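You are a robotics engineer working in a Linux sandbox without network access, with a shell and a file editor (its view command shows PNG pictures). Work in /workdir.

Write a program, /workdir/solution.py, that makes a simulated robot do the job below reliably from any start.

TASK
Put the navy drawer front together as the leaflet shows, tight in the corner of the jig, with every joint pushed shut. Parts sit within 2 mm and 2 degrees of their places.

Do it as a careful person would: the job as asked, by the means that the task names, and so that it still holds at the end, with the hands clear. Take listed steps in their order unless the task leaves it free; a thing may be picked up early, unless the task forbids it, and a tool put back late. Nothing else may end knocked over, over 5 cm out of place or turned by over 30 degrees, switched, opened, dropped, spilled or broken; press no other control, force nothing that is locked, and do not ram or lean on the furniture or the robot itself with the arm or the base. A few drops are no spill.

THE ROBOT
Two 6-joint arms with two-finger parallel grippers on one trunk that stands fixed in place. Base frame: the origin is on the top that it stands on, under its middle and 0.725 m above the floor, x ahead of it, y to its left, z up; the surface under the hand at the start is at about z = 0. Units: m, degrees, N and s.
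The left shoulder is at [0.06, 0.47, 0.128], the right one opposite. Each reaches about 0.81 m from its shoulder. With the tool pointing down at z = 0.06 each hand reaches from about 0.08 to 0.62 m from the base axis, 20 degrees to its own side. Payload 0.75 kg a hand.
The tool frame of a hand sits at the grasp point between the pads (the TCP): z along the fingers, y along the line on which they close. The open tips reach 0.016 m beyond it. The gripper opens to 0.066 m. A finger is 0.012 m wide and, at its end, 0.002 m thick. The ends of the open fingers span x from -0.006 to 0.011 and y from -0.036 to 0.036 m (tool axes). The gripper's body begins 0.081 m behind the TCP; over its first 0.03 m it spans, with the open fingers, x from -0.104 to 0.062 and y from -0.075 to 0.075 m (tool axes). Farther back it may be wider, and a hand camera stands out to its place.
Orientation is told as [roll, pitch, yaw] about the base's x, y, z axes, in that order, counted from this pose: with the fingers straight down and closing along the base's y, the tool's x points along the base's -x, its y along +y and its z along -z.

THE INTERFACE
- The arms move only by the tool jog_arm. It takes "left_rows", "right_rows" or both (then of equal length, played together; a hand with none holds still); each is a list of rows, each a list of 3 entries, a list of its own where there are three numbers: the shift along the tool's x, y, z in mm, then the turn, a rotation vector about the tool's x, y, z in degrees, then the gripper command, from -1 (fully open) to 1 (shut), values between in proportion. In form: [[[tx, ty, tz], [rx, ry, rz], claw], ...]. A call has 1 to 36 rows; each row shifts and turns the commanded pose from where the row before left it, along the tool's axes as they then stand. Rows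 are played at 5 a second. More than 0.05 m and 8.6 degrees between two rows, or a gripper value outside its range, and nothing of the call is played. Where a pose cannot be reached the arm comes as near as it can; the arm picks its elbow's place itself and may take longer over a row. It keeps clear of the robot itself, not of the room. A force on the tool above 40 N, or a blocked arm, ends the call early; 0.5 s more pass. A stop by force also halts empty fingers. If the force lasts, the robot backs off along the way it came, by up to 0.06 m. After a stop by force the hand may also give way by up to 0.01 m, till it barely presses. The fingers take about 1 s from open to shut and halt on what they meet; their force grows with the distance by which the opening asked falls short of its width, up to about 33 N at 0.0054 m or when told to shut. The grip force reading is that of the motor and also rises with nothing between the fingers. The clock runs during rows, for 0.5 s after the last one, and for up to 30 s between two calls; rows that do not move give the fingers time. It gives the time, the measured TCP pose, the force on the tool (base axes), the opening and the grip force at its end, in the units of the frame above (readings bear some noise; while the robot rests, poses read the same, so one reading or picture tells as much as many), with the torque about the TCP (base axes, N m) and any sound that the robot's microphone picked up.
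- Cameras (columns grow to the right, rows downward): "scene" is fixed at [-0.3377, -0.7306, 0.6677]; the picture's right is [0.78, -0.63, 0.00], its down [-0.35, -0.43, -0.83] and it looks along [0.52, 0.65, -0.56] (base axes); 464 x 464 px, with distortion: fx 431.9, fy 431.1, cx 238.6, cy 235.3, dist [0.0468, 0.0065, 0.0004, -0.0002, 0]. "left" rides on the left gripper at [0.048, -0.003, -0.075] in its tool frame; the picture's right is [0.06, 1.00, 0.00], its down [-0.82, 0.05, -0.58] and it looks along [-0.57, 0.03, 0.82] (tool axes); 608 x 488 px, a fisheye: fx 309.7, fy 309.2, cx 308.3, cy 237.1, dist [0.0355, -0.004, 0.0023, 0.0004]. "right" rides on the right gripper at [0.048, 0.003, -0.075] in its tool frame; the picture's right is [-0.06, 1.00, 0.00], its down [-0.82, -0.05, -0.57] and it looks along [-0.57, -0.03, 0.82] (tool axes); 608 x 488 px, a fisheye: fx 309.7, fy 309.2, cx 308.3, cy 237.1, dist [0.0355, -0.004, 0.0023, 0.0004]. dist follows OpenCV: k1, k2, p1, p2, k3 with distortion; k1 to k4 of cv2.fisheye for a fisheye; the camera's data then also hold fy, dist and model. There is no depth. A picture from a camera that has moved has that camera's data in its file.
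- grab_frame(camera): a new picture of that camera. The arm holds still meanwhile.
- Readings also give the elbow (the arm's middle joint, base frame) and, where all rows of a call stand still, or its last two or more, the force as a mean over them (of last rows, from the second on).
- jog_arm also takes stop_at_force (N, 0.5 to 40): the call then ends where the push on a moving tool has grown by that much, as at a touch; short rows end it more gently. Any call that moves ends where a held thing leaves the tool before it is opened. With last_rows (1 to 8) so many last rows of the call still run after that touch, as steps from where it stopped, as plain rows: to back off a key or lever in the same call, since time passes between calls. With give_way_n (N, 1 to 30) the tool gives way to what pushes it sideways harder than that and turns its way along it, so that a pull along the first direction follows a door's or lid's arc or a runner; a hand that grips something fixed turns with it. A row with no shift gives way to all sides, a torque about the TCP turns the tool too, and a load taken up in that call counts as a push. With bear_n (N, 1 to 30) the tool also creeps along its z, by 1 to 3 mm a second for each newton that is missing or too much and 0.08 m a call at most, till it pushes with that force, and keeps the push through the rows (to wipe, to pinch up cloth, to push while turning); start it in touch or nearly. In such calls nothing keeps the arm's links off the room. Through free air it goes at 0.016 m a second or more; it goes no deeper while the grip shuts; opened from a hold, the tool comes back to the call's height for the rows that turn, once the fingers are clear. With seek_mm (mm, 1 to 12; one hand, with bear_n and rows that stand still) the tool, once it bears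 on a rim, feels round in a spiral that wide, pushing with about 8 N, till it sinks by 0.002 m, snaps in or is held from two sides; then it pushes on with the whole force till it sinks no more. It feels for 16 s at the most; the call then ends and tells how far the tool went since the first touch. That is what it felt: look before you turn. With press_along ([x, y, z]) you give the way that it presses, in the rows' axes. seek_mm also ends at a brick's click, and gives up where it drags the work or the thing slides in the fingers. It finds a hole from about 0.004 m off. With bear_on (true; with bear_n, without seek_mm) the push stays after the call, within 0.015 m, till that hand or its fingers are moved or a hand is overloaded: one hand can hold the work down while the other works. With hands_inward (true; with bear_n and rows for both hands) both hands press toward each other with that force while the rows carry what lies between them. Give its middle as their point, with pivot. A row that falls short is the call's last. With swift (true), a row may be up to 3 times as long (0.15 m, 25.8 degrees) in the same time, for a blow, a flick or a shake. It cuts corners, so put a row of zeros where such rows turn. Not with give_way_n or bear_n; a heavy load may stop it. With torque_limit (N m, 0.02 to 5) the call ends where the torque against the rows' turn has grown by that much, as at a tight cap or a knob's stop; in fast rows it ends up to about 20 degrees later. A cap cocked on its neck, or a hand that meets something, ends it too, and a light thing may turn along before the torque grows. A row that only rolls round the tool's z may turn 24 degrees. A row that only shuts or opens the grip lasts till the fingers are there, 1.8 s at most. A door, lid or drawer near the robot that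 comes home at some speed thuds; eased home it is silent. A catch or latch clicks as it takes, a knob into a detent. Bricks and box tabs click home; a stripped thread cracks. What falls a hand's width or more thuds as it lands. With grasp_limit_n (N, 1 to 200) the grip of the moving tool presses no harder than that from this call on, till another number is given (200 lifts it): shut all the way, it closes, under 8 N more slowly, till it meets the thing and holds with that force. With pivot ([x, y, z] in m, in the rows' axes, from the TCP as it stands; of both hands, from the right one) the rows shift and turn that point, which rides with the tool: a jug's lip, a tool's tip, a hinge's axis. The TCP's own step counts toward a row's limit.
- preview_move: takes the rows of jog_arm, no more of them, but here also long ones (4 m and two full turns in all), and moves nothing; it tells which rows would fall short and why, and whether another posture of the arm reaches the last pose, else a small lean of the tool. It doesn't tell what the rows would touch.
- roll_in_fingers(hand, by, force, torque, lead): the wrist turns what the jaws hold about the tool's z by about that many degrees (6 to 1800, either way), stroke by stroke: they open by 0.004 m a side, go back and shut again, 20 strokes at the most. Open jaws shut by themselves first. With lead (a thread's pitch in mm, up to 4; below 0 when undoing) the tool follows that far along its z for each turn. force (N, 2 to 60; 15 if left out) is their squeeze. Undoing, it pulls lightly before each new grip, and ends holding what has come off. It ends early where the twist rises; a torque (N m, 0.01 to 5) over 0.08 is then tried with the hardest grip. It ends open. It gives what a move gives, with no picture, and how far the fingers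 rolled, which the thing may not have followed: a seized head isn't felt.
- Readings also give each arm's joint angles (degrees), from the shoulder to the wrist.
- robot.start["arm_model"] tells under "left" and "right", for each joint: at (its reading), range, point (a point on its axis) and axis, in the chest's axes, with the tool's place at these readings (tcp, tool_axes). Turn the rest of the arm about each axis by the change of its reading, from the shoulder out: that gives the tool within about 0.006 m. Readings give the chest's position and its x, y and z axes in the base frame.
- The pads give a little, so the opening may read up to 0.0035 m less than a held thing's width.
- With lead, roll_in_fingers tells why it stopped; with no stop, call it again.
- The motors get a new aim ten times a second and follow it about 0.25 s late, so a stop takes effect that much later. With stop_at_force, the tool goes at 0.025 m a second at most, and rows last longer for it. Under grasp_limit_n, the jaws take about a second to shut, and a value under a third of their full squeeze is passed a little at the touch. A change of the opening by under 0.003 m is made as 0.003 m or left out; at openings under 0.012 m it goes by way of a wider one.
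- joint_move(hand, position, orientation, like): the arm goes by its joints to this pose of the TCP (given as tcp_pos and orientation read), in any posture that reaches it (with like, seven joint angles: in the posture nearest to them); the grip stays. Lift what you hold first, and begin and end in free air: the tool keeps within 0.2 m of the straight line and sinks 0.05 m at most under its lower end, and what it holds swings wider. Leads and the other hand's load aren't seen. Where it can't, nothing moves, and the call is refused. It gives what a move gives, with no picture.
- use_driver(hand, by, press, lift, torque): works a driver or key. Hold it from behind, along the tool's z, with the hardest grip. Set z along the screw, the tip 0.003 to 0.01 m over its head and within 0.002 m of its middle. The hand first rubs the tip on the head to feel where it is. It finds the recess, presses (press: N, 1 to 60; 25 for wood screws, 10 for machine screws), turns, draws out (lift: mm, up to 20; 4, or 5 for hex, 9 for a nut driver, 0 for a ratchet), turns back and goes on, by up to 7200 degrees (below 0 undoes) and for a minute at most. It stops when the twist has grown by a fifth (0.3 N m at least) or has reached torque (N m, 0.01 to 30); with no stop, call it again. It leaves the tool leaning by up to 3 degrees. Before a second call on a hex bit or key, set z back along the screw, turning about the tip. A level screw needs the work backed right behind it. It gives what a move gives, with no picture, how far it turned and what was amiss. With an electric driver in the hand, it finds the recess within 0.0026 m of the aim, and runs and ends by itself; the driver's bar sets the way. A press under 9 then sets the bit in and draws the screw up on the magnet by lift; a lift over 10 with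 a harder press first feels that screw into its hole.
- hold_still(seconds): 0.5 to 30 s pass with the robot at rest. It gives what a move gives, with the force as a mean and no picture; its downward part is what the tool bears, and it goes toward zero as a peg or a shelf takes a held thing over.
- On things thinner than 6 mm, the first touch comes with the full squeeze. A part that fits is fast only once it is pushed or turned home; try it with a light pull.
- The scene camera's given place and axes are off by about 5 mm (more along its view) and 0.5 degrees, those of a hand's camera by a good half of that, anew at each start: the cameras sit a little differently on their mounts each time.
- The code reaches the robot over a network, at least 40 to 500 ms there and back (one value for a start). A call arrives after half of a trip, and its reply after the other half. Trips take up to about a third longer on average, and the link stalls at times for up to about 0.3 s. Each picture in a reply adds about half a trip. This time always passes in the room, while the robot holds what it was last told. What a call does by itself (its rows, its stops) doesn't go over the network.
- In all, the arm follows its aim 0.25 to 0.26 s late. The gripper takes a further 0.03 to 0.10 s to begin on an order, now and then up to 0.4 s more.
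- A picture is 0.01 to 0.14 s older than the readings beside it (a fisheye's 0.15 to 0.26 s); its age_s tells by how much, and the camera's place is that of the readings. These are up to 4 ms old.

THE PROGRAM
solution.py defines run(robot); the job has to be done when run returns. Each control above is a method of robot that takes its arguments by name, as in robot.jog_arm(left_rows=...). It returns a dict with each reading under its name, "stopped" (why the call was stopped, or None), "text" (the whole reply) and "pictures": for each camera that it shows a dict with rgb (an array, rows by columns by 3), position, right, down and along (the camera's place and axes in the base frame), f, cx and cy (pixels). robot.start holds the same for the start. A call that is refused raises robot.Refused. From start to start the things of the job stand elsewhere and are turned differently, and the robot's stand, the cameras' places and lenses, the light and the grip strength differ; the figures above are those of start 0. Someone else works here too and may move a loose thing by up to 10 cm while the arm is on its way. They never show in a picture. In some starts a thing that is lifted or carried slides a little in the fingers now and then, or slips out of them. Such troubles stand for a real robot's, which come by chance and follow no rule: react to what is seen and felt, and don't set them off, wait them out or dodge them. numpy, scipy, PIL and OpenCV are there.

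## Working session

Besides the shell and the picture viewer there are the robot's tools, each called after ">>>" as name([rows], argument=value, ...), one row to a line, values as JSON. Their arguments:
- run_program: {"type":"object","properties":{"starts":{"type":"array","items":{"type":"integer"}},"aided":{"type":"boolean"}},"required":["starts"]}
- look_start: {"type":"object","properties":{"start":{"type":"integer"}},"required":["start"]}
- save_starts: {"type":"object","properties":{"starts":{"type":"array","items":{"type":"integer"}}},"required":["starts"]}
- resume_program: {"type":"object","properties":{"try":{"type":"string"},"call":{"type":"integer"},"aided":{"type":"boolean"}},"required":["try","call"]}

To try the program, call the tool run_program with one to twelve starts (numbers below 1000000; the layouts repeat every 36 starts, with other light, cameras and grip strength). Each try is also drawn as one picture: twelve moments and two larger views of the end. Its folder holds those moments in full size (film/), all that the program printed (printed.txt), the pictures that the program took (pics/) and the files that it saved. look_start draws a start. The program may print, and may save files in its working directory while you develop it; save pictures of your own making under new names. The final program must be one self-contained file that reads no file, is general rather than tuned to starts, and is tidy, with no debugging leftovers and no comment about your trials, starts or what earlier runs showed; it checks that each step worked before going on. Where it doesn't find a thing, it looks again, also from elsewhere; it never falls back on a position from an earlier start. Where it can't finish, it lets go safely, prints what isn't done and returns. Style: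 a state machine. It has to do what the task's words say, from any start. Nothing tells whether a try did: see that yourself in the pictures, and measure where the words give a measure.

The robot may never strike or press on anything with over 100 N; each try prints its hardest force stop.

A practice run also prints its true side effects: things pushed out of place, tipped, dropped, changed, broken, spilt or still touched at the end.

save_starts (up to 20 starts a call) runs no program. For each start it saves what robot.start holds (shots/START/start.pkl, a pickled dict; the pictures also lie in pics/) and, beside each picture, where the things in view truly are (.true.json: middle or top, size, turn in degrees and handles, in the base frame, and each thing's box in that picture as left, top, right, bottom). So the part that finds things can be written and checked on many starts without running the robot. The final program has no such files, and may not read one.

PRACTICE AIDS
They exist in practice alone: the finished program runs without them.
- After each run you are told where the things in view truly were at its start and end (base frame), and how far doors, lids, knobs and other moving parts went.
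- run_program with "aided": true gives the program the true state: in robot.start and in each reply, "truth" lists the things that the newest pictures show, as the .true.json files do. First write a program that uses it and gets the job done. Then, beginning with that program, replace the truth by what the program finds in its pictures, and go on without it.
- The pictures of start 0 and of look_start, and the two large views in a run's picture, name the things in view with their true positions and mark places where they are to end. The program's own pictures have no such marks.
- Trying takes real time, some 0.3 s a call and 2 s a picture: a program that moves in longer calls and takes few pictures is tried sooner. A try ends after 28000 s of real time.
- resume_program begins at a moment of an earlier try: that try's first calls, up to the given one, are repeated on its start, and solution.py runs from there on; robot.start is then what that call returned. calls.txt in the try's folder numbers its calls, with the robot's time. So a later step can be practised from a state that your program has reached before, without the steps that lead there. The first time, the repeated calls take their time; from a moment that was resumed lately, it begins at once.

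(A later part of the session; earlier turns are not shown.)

View /workdir/runs/017_start125/film.png

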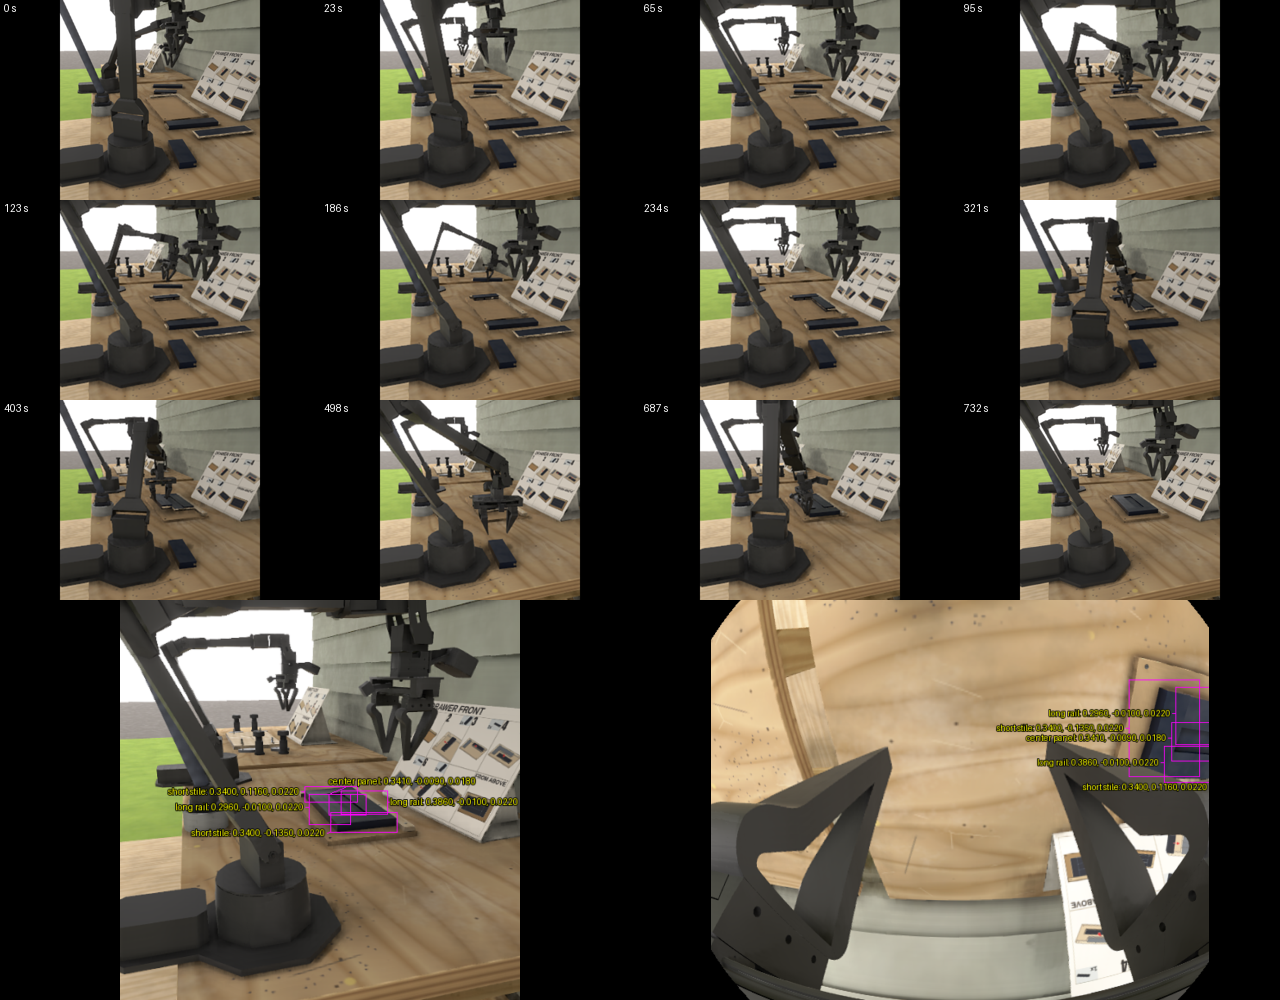

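```bash
cd /workdir && ls && wc -l src/*.py solution.py && cat dev/build.py
```

```text
dev
mont.py
pics
runs
shots
solution.py
src
src_bak13
start0
v
    91 src/a_geom.py
   102 src/b_shapes.py
   291 src/c_view.py
   274 src/d_arm.py
   200 src/e_find.py
   730 src/f_job.py
  1726 solution.py
  3414 total
import sys,glob
src=''.join(open(f).read() for f in sorted(glob.glob('/workdir/src/[a-y]_*.py')))
if len(sys.argv)==1: src=''.join(l for l in src.splitlines(True) if not l.rstrip().endswith('# dev'))
for f in sys.argv[1:]: src+='\n\n'+open(f).read()
open('/workdir/solution.py','w').write(src)
compile(src,'s','exec');print(len(src.splitlines()),'lines')
```

```bash
cd /workdir && cat src/d_arm.py
```

```text
# ---------------------------------------------------------------- arms

JOINTS = [0, 1, 3, 4, 5, 6]
TRAIL = np.array([0.27, 0.58, 0.58, 0.36, 0.23, 0.44]) * DEG    # friction keeps a joint this far behind its command
SAG = np.array([0, 2.2, 2.2, 0, 0, 0]) * DEG                    # per metre of lever
STIFFNESS = np.array([80, 250, 260, 78, 135, 30])                # N m a radian
ZERO_ERROR = np.array([2.5, 1.2, 1.5, 3.0, 2.0, 3.0]) * DEG
MOST_BEND = 6.3 * DEG                                           # a joint held farther from its aim counts as blocked
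DRIFT = np.array([0.15, 0.2, 0.25, 0.3, 0.3, 0.3]) * DEG
FULL_OPENING = 66 * MM
TIP = np.array([3.7, 0, 18]) * MM                               # the middle between the fingertips, in tool axes


def tip_of(T):
    return apply(T, TIP)


def tip_pose(point, heading, lean=0.0):
    """The hand's pose with its fingertips round the point and their lowest corner at its height."""
    T = tool_pose(point, heading, lean) @ pose(-TIP)
    return raised(T, point[2] - apply(T, FINGER[1:3])[:, 2].min())


def raised(T, by):
    return pose(by * EZ) @ T


class Trouble(Exception):
    """A step did not work."""


class Arm:
    """One arm. All poses that go in or out are true poses in the jig's frame.

    The readings are off by a shift, a zero error of each joint and a drift that changes with posture;
    a Kalman filter learns these from the pictures."""

    def __init__(self, robot, side):
        self.robot, self.side = robot, side
        start, model = robot.start, robot.start["arm_model"][side]
        chest = pose(start["chest position"], frame_of(start["chest axes"]))
        self.points = apply(chest, np.array(model["point"])[JOINTS])
        self.axes = unit(np.array(model["axis"])[JOINTS] @ chest[:3, :3].T)
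        self.zero = np.array(model["at"])[JOINTS] * DEG
        self.limits = (np.array(model["range"])[JOINTS] + (9, -9)) * DEG
        self.limits[2, 0] = 30 * DEG
        self.home = chest @ pose(model["tcp"], frame_of(model["tool_axes"]))
        self.waist, self.wrist = np.sign(self.axes[[0, 5], 2])
        self.trail, self.lag = TRAIL.copy(), np.zeros(6)
        self.gap = FULL_OPENING
        self.forget(np.eye(4))
        self.read(start)
        self.mount = self.given_mount = inverse(self.chain(self.q)[0]) @ camera_pose(start["pictures"][side])
        self.lens = None

    # kinematics, in the robot's base frame

    def chain(self, q):
        """The tool's pose at these joint angles, and its Jacobian."""
        T, points, axes = np.eye(4), [], []
        for point, axis, angle in zip(self.points, self.axes, q - self.zero):
            points.append(apply(T, point))
            axes.append(T[:3, :3] @ axis)
            turn = rot(axis * angle)
            T = T @ pose(point - turn @ point, turn)
        T = T @ self.home
        return T, np.c_[np.cross(axes, T[:3, 3] - points), axes].T

    def azimuth(self, T):
        x, y = T[:2, 3] - self.points[0, :2]
        return np.arctan2(y, x)

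    def solve(self, T, q=None):
        """The joint angles for a pose, or None."""
        if q is None:
            roll = wrap(heading_of(T) - self.azimuth(T))
            q = np.array([self.waist * self.azimuth(T), 0, 90 * DEG, 0, 70 * DEG, self.wrist * roll])
        for _ in range(25):
            here, jacobian = self.chain(q)
            error = offset(T, here)
            if np.abs(error).max() < 2e-5:
                return q
            step = np.linalg.solve(jacobian.T @ jacobian + 1e-6 * np.eye(6), jacobian.T @ error)
            q = q + step * min(1, 0.4 / np.abs(step).max())
        return None

    def sag(self, q):
        return SAG * self.chain(q)[1][2]

    # where the hand truly is

    def forget(self, jig):
        self.base = inverse(jig)
        self.errors = np.zeros(15)
        self.doubt = np.diag(np.r_[30 * MM, 30 * MM, 2 * MM, ZERO_ERROR, DRIFT] ** 2)
        self.seen_at = None

    @property
    def frame(self):
        return pose(self.errors[:3]) @ self.base

    @property
    def joint_error(self):
        return self.errors[3:9] + self.errors[9:]

    @property
    def tool(self):
        return self.frame @ self.chain(self.q + self.joint_error)[0]

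    def read(self, reply):
        def reading(name):
            return np.array(reply[self.side + "_" + name], float)
        axes = Rotation.from_euler("xyz", reading("orientation"), degrees=True).as_matrix() @ TOOL_DOWN
        angles = reading("joint angles")[JOINTS] * DEG
        exact = self.solve(pose(reading("tcp_pos"), axes), angles)
        self.q = angles if exact is None else exact
        self.opening, self.force = float(reading("opening")), reading("force") @ self.base[:3, :3].T

    def snap(self):
        picture = self.robot.grab_frame(camera=self.side)["pictures"][self.side]
        exact = self.solve(camera_pose(picture) @ inverse(self.given_mount), self.q)
        self.q = self.q if exact is None else exact
        return picture

    def view(self, picture):
        """The picture at the camera's expected pose, with the doubt about that pose."""
        if self.seen_at is not None:
            keep = np.exp(-np.abs(self.q - self.seen_at).max() / (60 * DEG) - 0.04)
            fade = np.r_[np.ones(9), np.full(6, keep)]
            self.errors *= fade
            self.doubt = self.doubt * np.outer(fade, fade) + np.diag(np.r_[np.zeros(9), (1 - keep ** 2) * DRIFT ** 2])
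        self.seen_at = self.q
        view = View(picture, self.mount, self.opening)
        view.T = view.expected = self.tool @ self.mount
        jacobian = np.kron(np.eye(2), self.base[:3, :3]) @ self.chain(self.q + self.joint_error)[1]
        jacobian[:3] += np.cross(jacobian[3:].T, view.T[:3, 3] - self.tool[:3, 3]).T
        view.slope = np.c_[np.eye(6)[:, :3], jacobian, jacobian]
        view.doubt = view.slope @ self.doubt @ view.slope.T + np.diag(np.r_[[0.2 * MM] * 3, [0.03 * DEG] * 3] ** 2)
        return view

    def learn(self, view):
        """Take over what a fitted view tells about the camera's pose."""
        gain = self.doubt @ view.slope.T @ np.linalg.inv(view.doubt)
        self.doubt = self.doubt - gain @ (view.doubt - view.spread) @ gain.T
        for _ in range(2):
            self.errors += gain @ offset(view.T, self.tool @ self.mount)

    def sees(self, T, points):
        """The share of the points that the camera would show clear of the open fingers, with the hand at T."""
        return np.mean(sample(self.lens.room, self.lens.project(points, T @ self.mount)) > 12)

    # motion

    def posture(self, goal, near=None):
        """The joint readings for a pose, or None if it is out of reach."""
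        q = self.solve(inverse(self.frame) @ goal, None if near is None else near + self.joint_error)
        return None if q is None else q - self.joint_error

    def leeway(self, q):
        """How far the tightest joint is from its limit."""
        return -np.inf if q is None else min((q - self.limits[:, 0]).min(), (self.limits[:, 1] - q).min())

    def line(self, start, end, pace):
        """Poses along a straight line, with the wrist rolling the way that its limits allow."""
        def bearing(T):
            return self.azimuth(inverse(self.frame) @ T) + yaw_of(self.frame)
        first, last = (wrap(heading_of(T) - bearing(T)) for T in (start, end))
        tilts = [rot(-heading_of(T) * EZ) @ T[:3, :3] for T in (start, end)]
        shift, tilt = end[:3, 3] - start[:3, 3], rotvec(tilts[1] @ tilts[0].T)
        turn = abs(last - first + wrap(bearing(end) - bearing(start))) + np.linalg.norm(tilt)
        count = int(max(np.linalg.norm(shift) / pace, turn / (6.5 * DEG), abs(last - first) / (9 * DEG))) + 1
        for share in np.arange(1, count + 1) / count:
            T = pose(start[:3, 3] + share * shift)
            T[:3, :3] = rot((bearing(T) + first + share * (last - first)) * EZ) @ rot(share * tilt) @ tilts[0]
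            yield T

    def path(self, goals, pace):
        """The joint readings along straight lines through the goals, or None if the arm cannot follow them."""
        steps = [self.q]
        for start, end in zip([self.tool, *goals], goals):
            for T in self.line(start, end, pace):
                steps.append(self.posture(T, steps[-1]))
                if self.leeway(steps[-1]) < min(-6 * DEG, self.leeway(self.q) - DEG):
                    return None
        return steps[1:]

    def rows(self, aims):
        """The rows that take the command through these joint angles."""
        commands, rows = [self.chain(q + self.sag(q))[0] for q in aims], []
        for before, after in zip(commands, commands[1:]):
            step = inverse(before) @ after
            shift, turn = step[:3, 3] / MM, rotvec(step[:3, :3])
            pieces = int(max(np.linalg.norm(shift) / 48, np.linalg.norm(turn) / (8.4 * DEG))) + 1
            for piece in range(pieces):
                rows.append([(shift @ rot(turn * piece / pieces) / pieces).tolist(), (turn / DEG / pieces).tolist(), self.claw])
        return rows

    @property
    def claw(self):
        return float(np.clip(1 - 2 * self.gap / FULL_OPENING, -1, 1))

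    def still(self, count=1):
        return [[[0, 0, 0], [0, 0, 0], self.claw]] * count

    def play(self, rows, **options):
        for first in range(0, len(rows), 36):
            try:
                reply = self.robot.jog_arm(**{self.side + "_rows": rows[first:first + 36]}, **options)
            except self.robot.Refused as refusal:
                raise Trouble(str(refusal))
            self.read(reply)
            if reply["stopped"]:
                self.lag = -self.sag(self.q)
                raise Trouble(reply["stopped"])

    def move(self, *goals, pace=30 * MM, touch=False):
        """Go through the goals in straight lines, `pace` metres a row. With `touch` the hand may be held up."""
        steps = self.path(goals, pace)
        if steps is None:
            raise Trouble(f"the {self.side} hand cannot reach its goal")
        anchor, way, lag = self.q, np.zeros(6), self.lag
        aims = [self.q + lag]
        for q in steps:
            moved = np.abs(q - anchor) > 0.08 * DEG
            way, anchor = np.where(moved, np.sign(q - anchor), way), np.where(moved, q, anchor)
            lag = np.where(way != 0, way * self.trail, lag)
            aims.append(q + lag)
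        start = self.q
        self.play(self.rows(aims) + self.still())
        short = steps[-1] - self.q
        if touch:
            self.lag = lag + short
            return
        slid = (way * (self.q - start) > 0.15 * DEG) | (way != 0) & (np.ptp(steps, axis=0) > 2 * DEG)
        turned = slid & (way * self.lag < -0.8 * self.trail) & (np.abs(short).max() < 1.5 * DEG)
        self.trail = np.clip(self.trail + 0.1 * turned * way * short, 0.6 * TRAIL, 1.5 * TRAIL)
        self.lag = np.where(slid, way * self.trail, np.clip(lag + short, -1.5 * self.trail, 1.5 * self.trail))

    def bend(self, q, force):
        """How far the joints give when the fingertips push with this force."""
        T, jacobian = self.chain(q)
        force = force @ self.base[:3, :3]
        return jacobian.T @ np.r_[force, np.cross(T[:3, :3] @ TIP, force)] / STIFFNESS

    def press(self, goal, force, rows=4):
        """Aim the joints so that the fingertips, if they are held up at the goal, push with this force."""
        q = self.posture(goal, self.q)
        if q is None:
            raise Trouble(f"the {self.side} hand cannot reach its goal")
        bend = self.bend(q, force)
        bend *= MOST_BEND / max(MOST_BEND, np.abs(bend).max())
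        aim = q + bend + np.clip(bend, -0.5 * self.trail, 0.5 * self.trail)
        self.play(self.rows(np.linspace(self.q + self.lag, aim, rows + 1)) + self.still())
        self.lag = aim - self.q

    def wipe(self, goal, newtons):
        """Bear down on what the fingertips touch, and keep that push on the way to the goal."""
        steps = self.path([goal], 4 * MM)
        if steps is None:
            raise Trouble(f"the {self.side} hand cannot reach its goal")
        self.play(self.still(8) + self.rows([self.q, *steps]) + self.still(2), bear_n=newtons)

    def settle(self, goal, within=1.5 * MM, tries=3):
        """Small moves till the readings agree with the goal."""
        for _ in range(tries):
            if np.linalg.norm(tip_of(goal) - tip_of(self.tool)) < within:
                break
            self.move(goal, pace=8 * MM)

    def grip(self, gap):
        self.gap = gap
        self.play(self.still(6))
```

```bash
cd /workdir && sed -n 1,380p src/f_job.py
```

```text
# ---------------------------------------------------------------- the job

class Place:
    """Where a part ends in the jig, where it is set down before it is pushed there, and along which axes it joins."""

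    def __init__(self, name, shape, x, y, yaw, lead, joins):
        self.name, self.shape, self.joins, self.lead = name, shape, joins, np.array(lead) * MM
        yaws = (yaw, yaw + 180) if shape is PANEL else (yaw,)
        self.poses = [flat_pose(x * MM, y * MM, DIM["board"] * MM, yaw * DEG) for yaw in yaws]
        self.landings = [pose(np.r_[-self.lead, 0]) @ T for T in self.poses]

    def pose_for(self, part):
        return max(self.poses, key=lambda T: T[:3, 0] @ part.T[:3, 0])

    def awaits(self, part):
        """Whether the part lies between the landing and the place, so that pushing will do."""
        off = offset(part.T, self.pose_for(part))
        off[:2] += self.lead / 2
        return part.shape is self.shape and (np.abs(off) < np.r_[self.lead / 2 + 6 * MM, 3 * MM, 3 * DEG, 3 * DEG, 6 * DEG]).all()


def leaflet_steps():
    half, across, along = DIM["width"] / 2, DIM["stile"], 2 * DIM["width"] + DIM["rail"]
    return [Place("left stile", STILE, -across / 2, -half, 180, (8, 14), ()),
            Place("far rail", RAIL, -half, -along / 2, 90, (14, 16), (1,)),
            Place("panel", PANEL, -across / 2, -along / 2, 90, (24, 16), (0, 1)),
            Place("near rail", RAIL, half - across, -along / 2, -90, (20, 16), (0, 1)),
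            Place("right stile", STILE, -across / 2, half - along, 0, (8, 20), (1,))]


HALF_TURN = flat_pose(0, 0, 0, np.pi)
BEHIND_FENCE = pose((2 * DIM["fence_w"] * MM, -DIM["far_l"] * MM / 2, 0))      # kept clear of, if no leaflet shows
TRAVEL_HEIGHT = 52 * MM
LIGHT, FIRM = 8, (26, 34, 42, 42, 42)       # N; firm pushes grow try by try
SHUT, ALLOWED = 0.7 * MM, 1.5 * MM
RELAY_COST, DRAG_COST = 8, 10
MOST_TROUBLES, MOST_STATES = 20, 600
LOOKOUTS = [(0.27, 0.30, 0.27, -90, 10), (0.30, 0.36, 0.27, 0, 10), (0.30, 0.36, 0.27, 90, 10),
            (0.26, 0.28, 0.27, -135, 0), (0.40, 0.42, 0.27, 20, 10), (0.30, 0.10, 0.27, 0, 10),
            (0.28, 0.55, 0.27, 45, 10), (0.24, 0.20, 0.27, -170, 10), (0.42, 0.36, 0.27, -60, 10)]
SIDE_VIEWS = [(-25, 0.06, 0.09, 0), (-10, 0.08, 0.075, 0.7), (5, 0.11, 0.072, 1.5), (20, 0.14, 0.072, 2.5),
              (-10, 0.06, 0.075, 3), (5, 0.08, 0.072, 3.5), (20, 0.10, 0.072, 4)]       # lean, way back, height, cost
FLAT_STRAYS = [flat_pose(x * MM, y * MM, 0, yaw * DEG) for x, y, yaw in
               [(0, 0, 0), (0, 0, 4), (0, 0, -4)] + [(k * x, k * y, 0) for k in (8, -8, 16, -16) for x, y in ((1, 0), (0, 1))]]
HELD_STRAYS = [pose((x * MM, 0, z * MM), rot(pitch * DEG * EY)) for x, z in ((0, 0), (0, -6), (12, 0), (-12, 0))
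               for pitch in (0, 7, -7, 15, -15)]


def in_place(body):
    """Whether the last fit found the body's edges where they ought to be."""
    if body.seen < 12 or body.support < 0.55:
        return False
    return body.shape is JIG or not (sides_found(body) < 0.35).any()


def gap_for(part):
    return min(FULL_OPENING, part.shape.width + 11 * MM)


def extent(part):
    corners = [(x, y, 0) for low, high in part.shape.solids for x in (low[0], high[0]) for y in (low[1], high[1])]
    corners = apply(part.T, corners)
    return corners.min(0), corners.max(0)


def shortfall(part, axis):
    """How far the part still has to go along the axis, at the two ends of the side on which it is pushed."""
    corners = np.array([(x, y, 0) for x in (-0.5, 0.5) for y in (-0.5, 0.5)]) * (part.shape.length, part.shape.width, 0)
    home = apply(part.target, corners)
    ends = np.argsort(home[:, axis])[:2]
    return (home - apply(part.T, corners))[ends[np.argsort(home[ends, 1 - axis])], axis]


class Job:
    def __init__(self, robot):
        self.robot = robot
        self.arms = [Arm(robot, "left"), Arm(robot, "right")]
        self.places = leaflet_steps()
        self.jig = Body(JIG, np.eye(4))
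        self.loose, self.built = [], []
        self.hints, self.visited, self.lookouts = [], [], []
        self.misgrips = []                  # the hand's poses in the grasps that failed since the last good one
        self.room = self.arm = self.part = self.order = None
        self.held = self.landing = None     # the part's pose in the hand, and where it is to be set down
        self.direct = True                  # whether that is at its place, or only at a handier spot
        self.troubles = self.setbacks = 0   # in all, and since the last grasp

    @property
    def place(self):
        return self.places[len(self.built)]

    def around(self, part):
        return [body for body in [self.jig, *self.built, *self.loose] if body is not part]

    # seeing

    def look(self, *parts):
        """Take a picture and fit the jig, what is built and these parts to it; each is told whether it was `found`."""
        view = self.arm.view(self.arm.snap())
        bodies = trying = [self.jig, *self.built, *parts]
        before = [body.T for body in bodies]
        while trying:
            view.T = view.expected
            for body, T in zip(bodies, before):
                body.T = T
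            fit(view, trying, view.doubt, (12, 8, 5, 3, 3), [body for body in bodies + self.loose if body not in trying])
            amiss = [body for body in trying if body.seen >= 12 and not in_place(body)]
            if not amiss:
                break
            worst = min(amiss, key=lambda body: body.support)
            trying = [body for body in trying if body is not worst]
        for body, T in zip(bodies, before):
            body.found, body.missed = body in trying and in_place(body), body not in trying
            body.T = body.T if body.found else T
        if any(body.found for body in bodies):
            self.arm.learn(view)
        else:
            view.T, view.spread = view.expected, view.doubt
        return view

    def refind(self, view, part, strays):
        """Look for a part that was missed a little way off."""
        camera, expected, fits = view.T, part.T, []
        for stray in strays:
            part.T = expected @ stray
            fit(view, [part], view.spread, (12, 8, 5, 3, 3), self.around(part))
            if in_place(part) and part.support > 0.8 and part.seen > 40:
                fits.append((-part.good.sum(), len(fits), part.T, part.spread))
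            view.T = camera
        part.found = bool(fits)
        part.T, part.spread = min(fits)[2:] if fits else (expected, part.spread)
        say('refind',part.shape.name,part.found,fmt(offset(part.T,expected)))  # dev

    def track(self):
        view = self.look(self.part)
        if not self.part.found:
            raise Trouble("the part is not where it was")
        return view

    def scan(self):
        """Look for loose parts from where the hand is; what shows only in part is kept as a hint."""
        view = self.look()
        parts, hints = self.spot(view, self.built)
        self.loose = parts + [old for old in self.loose if all(
            apart(old.T, new.T) > (0.12 if old.shape is new.shape else 0.03) for new in parts)]
        if any(part.distance(T[None, :3, 3])[0] < 0.1 for part in self.loose for T in hints):
            self.loose += self.spot(view, self.built + self.loose)[0]
        self.hints += hints
        return view

    def spot(self, view, known):
        """The parts that the view shows beside or on the known ones, and the navy spots that stay unclear."""
        def scenery(T):
            return [self.jig, *self.built] + [old for old in self.loose if apart(old.T, T) > 0.08 or abs(old.T[:3, 1] @ T[:3, 0]) > 0.35]
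        spots = [(identify(view, shape, T, scenery(T)), T) for shape, T in navy_spots(view, known)]
        return [part for part, _ in spots if part], [T for part, T in spots if not part]

    def survey(self, part, turn):
        """Measure the built parts from where this one shows well."""
        low, high = extent(part)
        self.overlook(pose(np.r_[(low + high)[:2] / 2, 0]), high - low + 20 * MM, 0.13, 3, turn)
        for each in self.built:
            each.sigma = flat_sigma(2 * MM, 1 * DEG)
        view = self.look()
        if part.missed:
            self.refind(view, part, FLAT_STRAYS)
        self.report()  # dev
        for each in self.built:
            each.sigma = None
            if each.found:
                each.measured |= np.sqrt(np.diag(each.spread)[:2]) < 0.7 * MM
            each.T = pose([min(0, shortfall(each, axis).mean()) for axis in (0, 1)] + [0]) @ each.T
        say('   measured',[p.measured*1 for p in self.built])  # dev

    def report(self):  # dev
        say(' ',CALL[0],self.arm.side[0],'jig',int(self.jig.found),round(self.jig.support,2),*[f'| {p.found:d} {p.support:.2f} {fmt(offset(p.T,p.target))[[0,1,5]]}' for p in self.built])  # dev

    # moving

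    def clearance(self, T):
        if self.room is None:
            return np.inf
        load = np.inf if self.held is None else self.room.clearance(T @ self.held, self.part.shape.solids)
        return min(load, self.room.clearance(T, HAND))

    def strain(self, arm, *poses):
        """How awkward these poses are for the arm: 0 is easy, infinite is out of the question."""
        total = 0
        for T in poses:
            clear = self.clearance(T)
            leeway = arm.leeway(arm.posture(T)) if clear > 0 else -1
            if leeway < 0:
                return np.inf
            total += 3 * max(0, 1 - leeway / (15 * DEG)) ** 2 + 4 * max(0, 1 - clear / (35 * MM)) ** 2
        return total

    def easiest(self, arm, options):
        """Of (cost, pose) options, the least sum of cost and strain, and its pose."""
        best = (np.inf, None)
        for cost, T in sorted(options, key=lambda option: option[0]):
            if cost < best[0]:
                best = min(best, (cost + self.strain(arm, T), T), key=lambda option: option[0])
        return best

    def take_turn(self, options, loyalty):
        """Hand the work to the arm with the easiest of its options, and give that pose; None if neither has one."""
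        best = [self.easiest(arm, options(arm)) for arm in self.arms]
        n = int(np.argmin([cost + loyalty * (arm is not self.arm) for (cost, _), arm in zip(best, self.arms)]))
        if best[n][1] is not None:
            self.use(self.arms[n])
        return best[n][1]

    def routes(self, arm, start, end):
        """Lists of poses to go through, the shortest first."""
        yield [start, end]
        halfway = list(arm.line(start, end, 30 * MM))
        halfway = halfway[len(halfway) // 2]
        shifts = [np.array([x, y, z]) for x in np.arange(-3, 4) * 0.04 for y in np.arange(-2, 3) * 0.06 for z in (0, 0.08)]
        for shift in sorted(shifts, key=lambda shift: np.linalg.norm(shift * (1, 1, 2))):
            for turned in (halfway, start, end):
                yield [start, pose(halfway[:3, 3] + shift, turned[:3, :3]), end]
            yield [start, pose(shift) @ start, pose(shift) @ end, end]

    def travel(self, arm, goal):
        """Up, across by a clear way, and down to the goal."""
        start, end = (raised(T, max(0, TRAVEL_HEIGHT - tip_of(T)[2])) for T in (arm.tool, goal))
        wanted = min(20 * MM, self.clearance(start) - 3 * MM, self.clearance(end) - 3 * MM)
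        for route in self.routes(arm, start, end):
            poses = (T for a, b in zip(route, route[1:]) for T in arm.line(a, b, 25 * MM))
            if all(self.clearance(T) >= wanted for T in poses) and arm.path(route, 30 * MM):
                if len(route)>2: say('via',[ft(T) for T in route])  # dev
                arm.move(*route)
                arm.settle(end, 7 * MM, 2)
                if end[2, 3] > goal[2, 3]:
                    arm.move(goal, pace=10 * MM)
                return
        raise Trouble(f"the {arm.side} hand has no clear way to its goal")

    def side_pose(self, arm, x, y, z, heading=0, lean=0):
        """A pose given in the base frame for the left arm, and mirrored for the right one."""
        sign = np.sign(arm.points[0, 1])
        return arm.frame @ tool_pose((x, sign * y, z), sign * heading * DEG, lean * DEG)

    def park(self, arm):
        arm.gap = FULL_OPENING
        self.travel(arm, self.side_pose(arm, 0.29, 0.44, 0.24))

    def use(self, arm):
        """Get the other hand out of the way."""
        if arm is not self.arm:
            self.park(self.arms[arm is self.arms[0]])
            self.arm = arm

    def overlook(self, T, size, height, loyalty, turn=0.0):
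        """Bring a hand to where it sees the whole of a rectangle round T, facing along it or turned by `turn`."""
        rim = apply(T, [(x * size[0], y * size[1], 0.02) for x in np.linspace(-0.5, 0.5, 5) for y in np.linspace(-0.5, 0.5, 5)])
        yaw = yaw_of(T) + (size[1] > size[0]) * np.pi / 2
        poses = [(abs(np.sin(heading - yaw - turn)) * (3 if turn else 0.5) + abs(lean - 5) / 30 + 6 * abs(back) + 15 * abs(up),
                  tool_pose(T[:3, 3] * (1, 1, 0) - back * towards(heading) + (height + up) * EZ, heading, lean * DEG))
                 for heading in yaw + np.arange(8) * np.pi / 4 for lean in (12, 0, 24, -15, -30)
                 for back in (-0.03, 0, 0.03, 0.06, 0.1) for up in (0, 0.04, -0.03)]

        def options(arm):
            facing = heading_of(arm.tool)
            return [(cost + 15 * (1 - arm.sees(tool, rim)) + abs(wrap(heading_of(tool) - facing)) / 5, tool) for cost, tool in poses]
        goal = self.take_turn(options, loyalty)
        if goal is None:
            raise Trouble("neither hand can look there")
        self.arm.gap = FULL_OPENING
        self.travel(self.arm, goal)

    # planning a hold

    def access(self, arm, T):
        return self.strain(arm, T, raised(T, 0.055))

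    def best_hold(self, arm, part, direct=True):
        """The best way to take the part, and if `direct` to land it: cost, the tool's pose in the part's frame, the landing."""
        options = [(abs(lean) / 10 + (lean > 0) + abs(shift) / 12 + 5 * (height > 3), lean, shift, height)
                   for lean in (0, -10, 10, -20, 20, -30, 30) for shift in (0, 20, -20, 40, -40, 55, -55)
                   for height in ((1,) if part.shape is PANEL else (3, 13) if abs(shift) < 30 else (3,))]
        best = (np.inf, None, None)
        for cost, lean, shift, height in sorted(options):
            for heading in (0, np.pi) if cost < best[0] else ():
                hold = tip_pose((shift * MM, 0, height * MM), heading, lean * DEG)
                T = part.T @ hold
                tried = sum(np.exp(-np.sum((offset(T, other) / ([30 * MM] * 3 + [20 * DEG] * 3)) ** 2)) for other in self.misgrips)
                taking = cost + self.access(arm, T) + 3 * crowding(T, gap_for(part), self.around(part)) / MM + 6 * tried
                for landing in (self.place.landings if direct else [part.T]) if taking < best[0] else ():
                    best = min(best, (taking + self.access(arm, landing @ hold), hold, landing), key=lambda option: option[0])
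        return best

    def elbow_room(self, part, T):
        """How far from other things the part's sides and ends would be at T."""
        spine = np.linspace(-0.5, 0.5, 9)[:, None] * (part.shape.length - part.shape.width + 20 * MM) * EX + 8 * MM * EZ
        return min(body.distance(apply(T, spine)).min() for body in self.around(part)) - part.shape.width / 2

    def touches(self, part):
        """Options for setting both fingertips on the part's face, with their costs."""
        return [(abs(lean) / 15 + abs(turn) / 30, part.T @ tip_pose(part.shape.height * EZ, (side + turn) * DEG, lean * DEG))
                for side in (90, -90) for turn in (0, 25, -25) for lean in (0, 15, -15)]

    def handy_spot(self):
        """A free spot on the bench for the held part, from which it is easy to take to its place."""
        shape, best = self.part.shape, (np.inf, None)
        spots = [self.room.base @ flat_pose(x, y, 0, yaw) for x in np.arange(0.12, 0.5, 0.04)
                 for y in np.arange(-0.52, 0.53, 0.04) for yaw in np.arange(8) * np.pi / 4]
        for spot in sorted(spots, key=lambda spot: apart(spot, self.place.poses[0])):
            free = self.elbow_room(self.part, spot) > 25 * MM and apart(spot, self.part.T) > 0.05
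            cost = self.access(self.arm, spot @ inverse(self.held)) if free else np.inf
            if cost < best[0]:
                onward = min(self.best_hold(arm, Body(shape, spot))[0] for arm in self.arms)
                best = min(best, (cost + min(onward, 2 * RELAY_COST), spot), key=lambda option: option[0])
            if best[0] < 3:
                break
        if best[1] is None:
            raise Trouble("there is no room to put the part down")
        say('handy',best[0],fp(inverse(self.room.base)@best[1]))  # dev
        return best[1]

    # states

    def calibrate(self):
        """Find the jig with each hand, and learn from it how the camera sits and how the arm errs."""
        views = []
        for arm in self.arms[::-1]:
            self.use(arm)
            views.append(self.locate_jig(arm))
            y = -0.10 if arm.side == "left" else -0.24
            for heading, lean, z in ((0, 5, 0.16), (60, 0, 0.13), (-60, 0, 0.13)):
                goal = tool_pose((-0.10, y, z), heading * DEG, lean * DEG)
                if self.strain(arm, goal) < np.inf:
                    self.travel(arm, goal)
                    views.append(self.look())
            for spot in LOOKOUTS[:2]:
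                self.travel(arm, self.side_pose(arm, *spot))
                views.append(self.scan())
        leaflet = find_leaflet(views)
        if leaflet is None and self.troubles < 2:
            raise Trouble("the leaflet was not found")
        self.room = Room(self.arms, BEHIND_FENCE if leaflet is None else leaflet)
        say('leaflet',fp(leaflet),'base',fp(inverse(self.room.base)))  # dev
        self.lookouts = [(arm, spot) for spot in LOOKOUTS[2:] for arm in self.arms]
        return self.search

    def locate_jig(self, arm):
        pictures = [self.robot.start["pictures"][arm.side]]
        for x, y in ((0.27, 0), (0.24, 0.07), (0.30, -0.07), (0.20, 0), (0.32, 0.07)):
            arm.forget(np.eye(4))
            self.travel(arm, tool_pose((x, y + 0.03 + 0.05 * np.sign(arm.points[0, 1]), 0.26), 0, -5 * DEG))
            pictures.append(arm.snap())
            arm.mount, match = fit_mount([View(picture, arm.mount, FULL_OPENING) for picture in pictures], FULL_OPENING, arm.given_mount)
            arm.forget(find_jig(arm.view(pictures[-1]))[1])
            view = arm.lens = arm.view(pictures[-1])
            fit(view, [self.jig], view.doubt, (20, 12, 8, 5, 3, 3))
            say('mount',round(match,2),'jig',round(self.jig.support,2),self.jig.seen)  # dev
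            if match > 0.5 and in_place(self.jig):
                arm.learn(view)
                return view
        raise Trouble("the jig was not found")

    def search(self):
        """Follow up a hint or go to a lookout, till all parts are known."""
        wanted = [place.shape for place in self.places[len(self.built):]]
        if all(sum(part.shape is shape for part in self.loose) >= wanted.count(shape) for shape in wanted):
            return self.choose
        while self.hints:
            T = self.hints.pop()
            T = flat_pose(*T[:2, 3], 0, yaw_of(T))
            visits = sum(apart(T, other) < 0.05 for other in self.visited)
            if visits < 2 and self.room.is_open(T) and all(apart(T, part.T) > 0.04 for part in self.loose):
                self.visited.append(T)
                say('hint',fp(inverse(self.room.base)@T))  # dev
                self.overlook(T, (0.27, 0.1), 0.2, 0.7, visits * (1 + self.troubles % 3) * np.pi / 4)
                self.scan()
                return self.search
        if not self.lookouts:
            return self.choose
```

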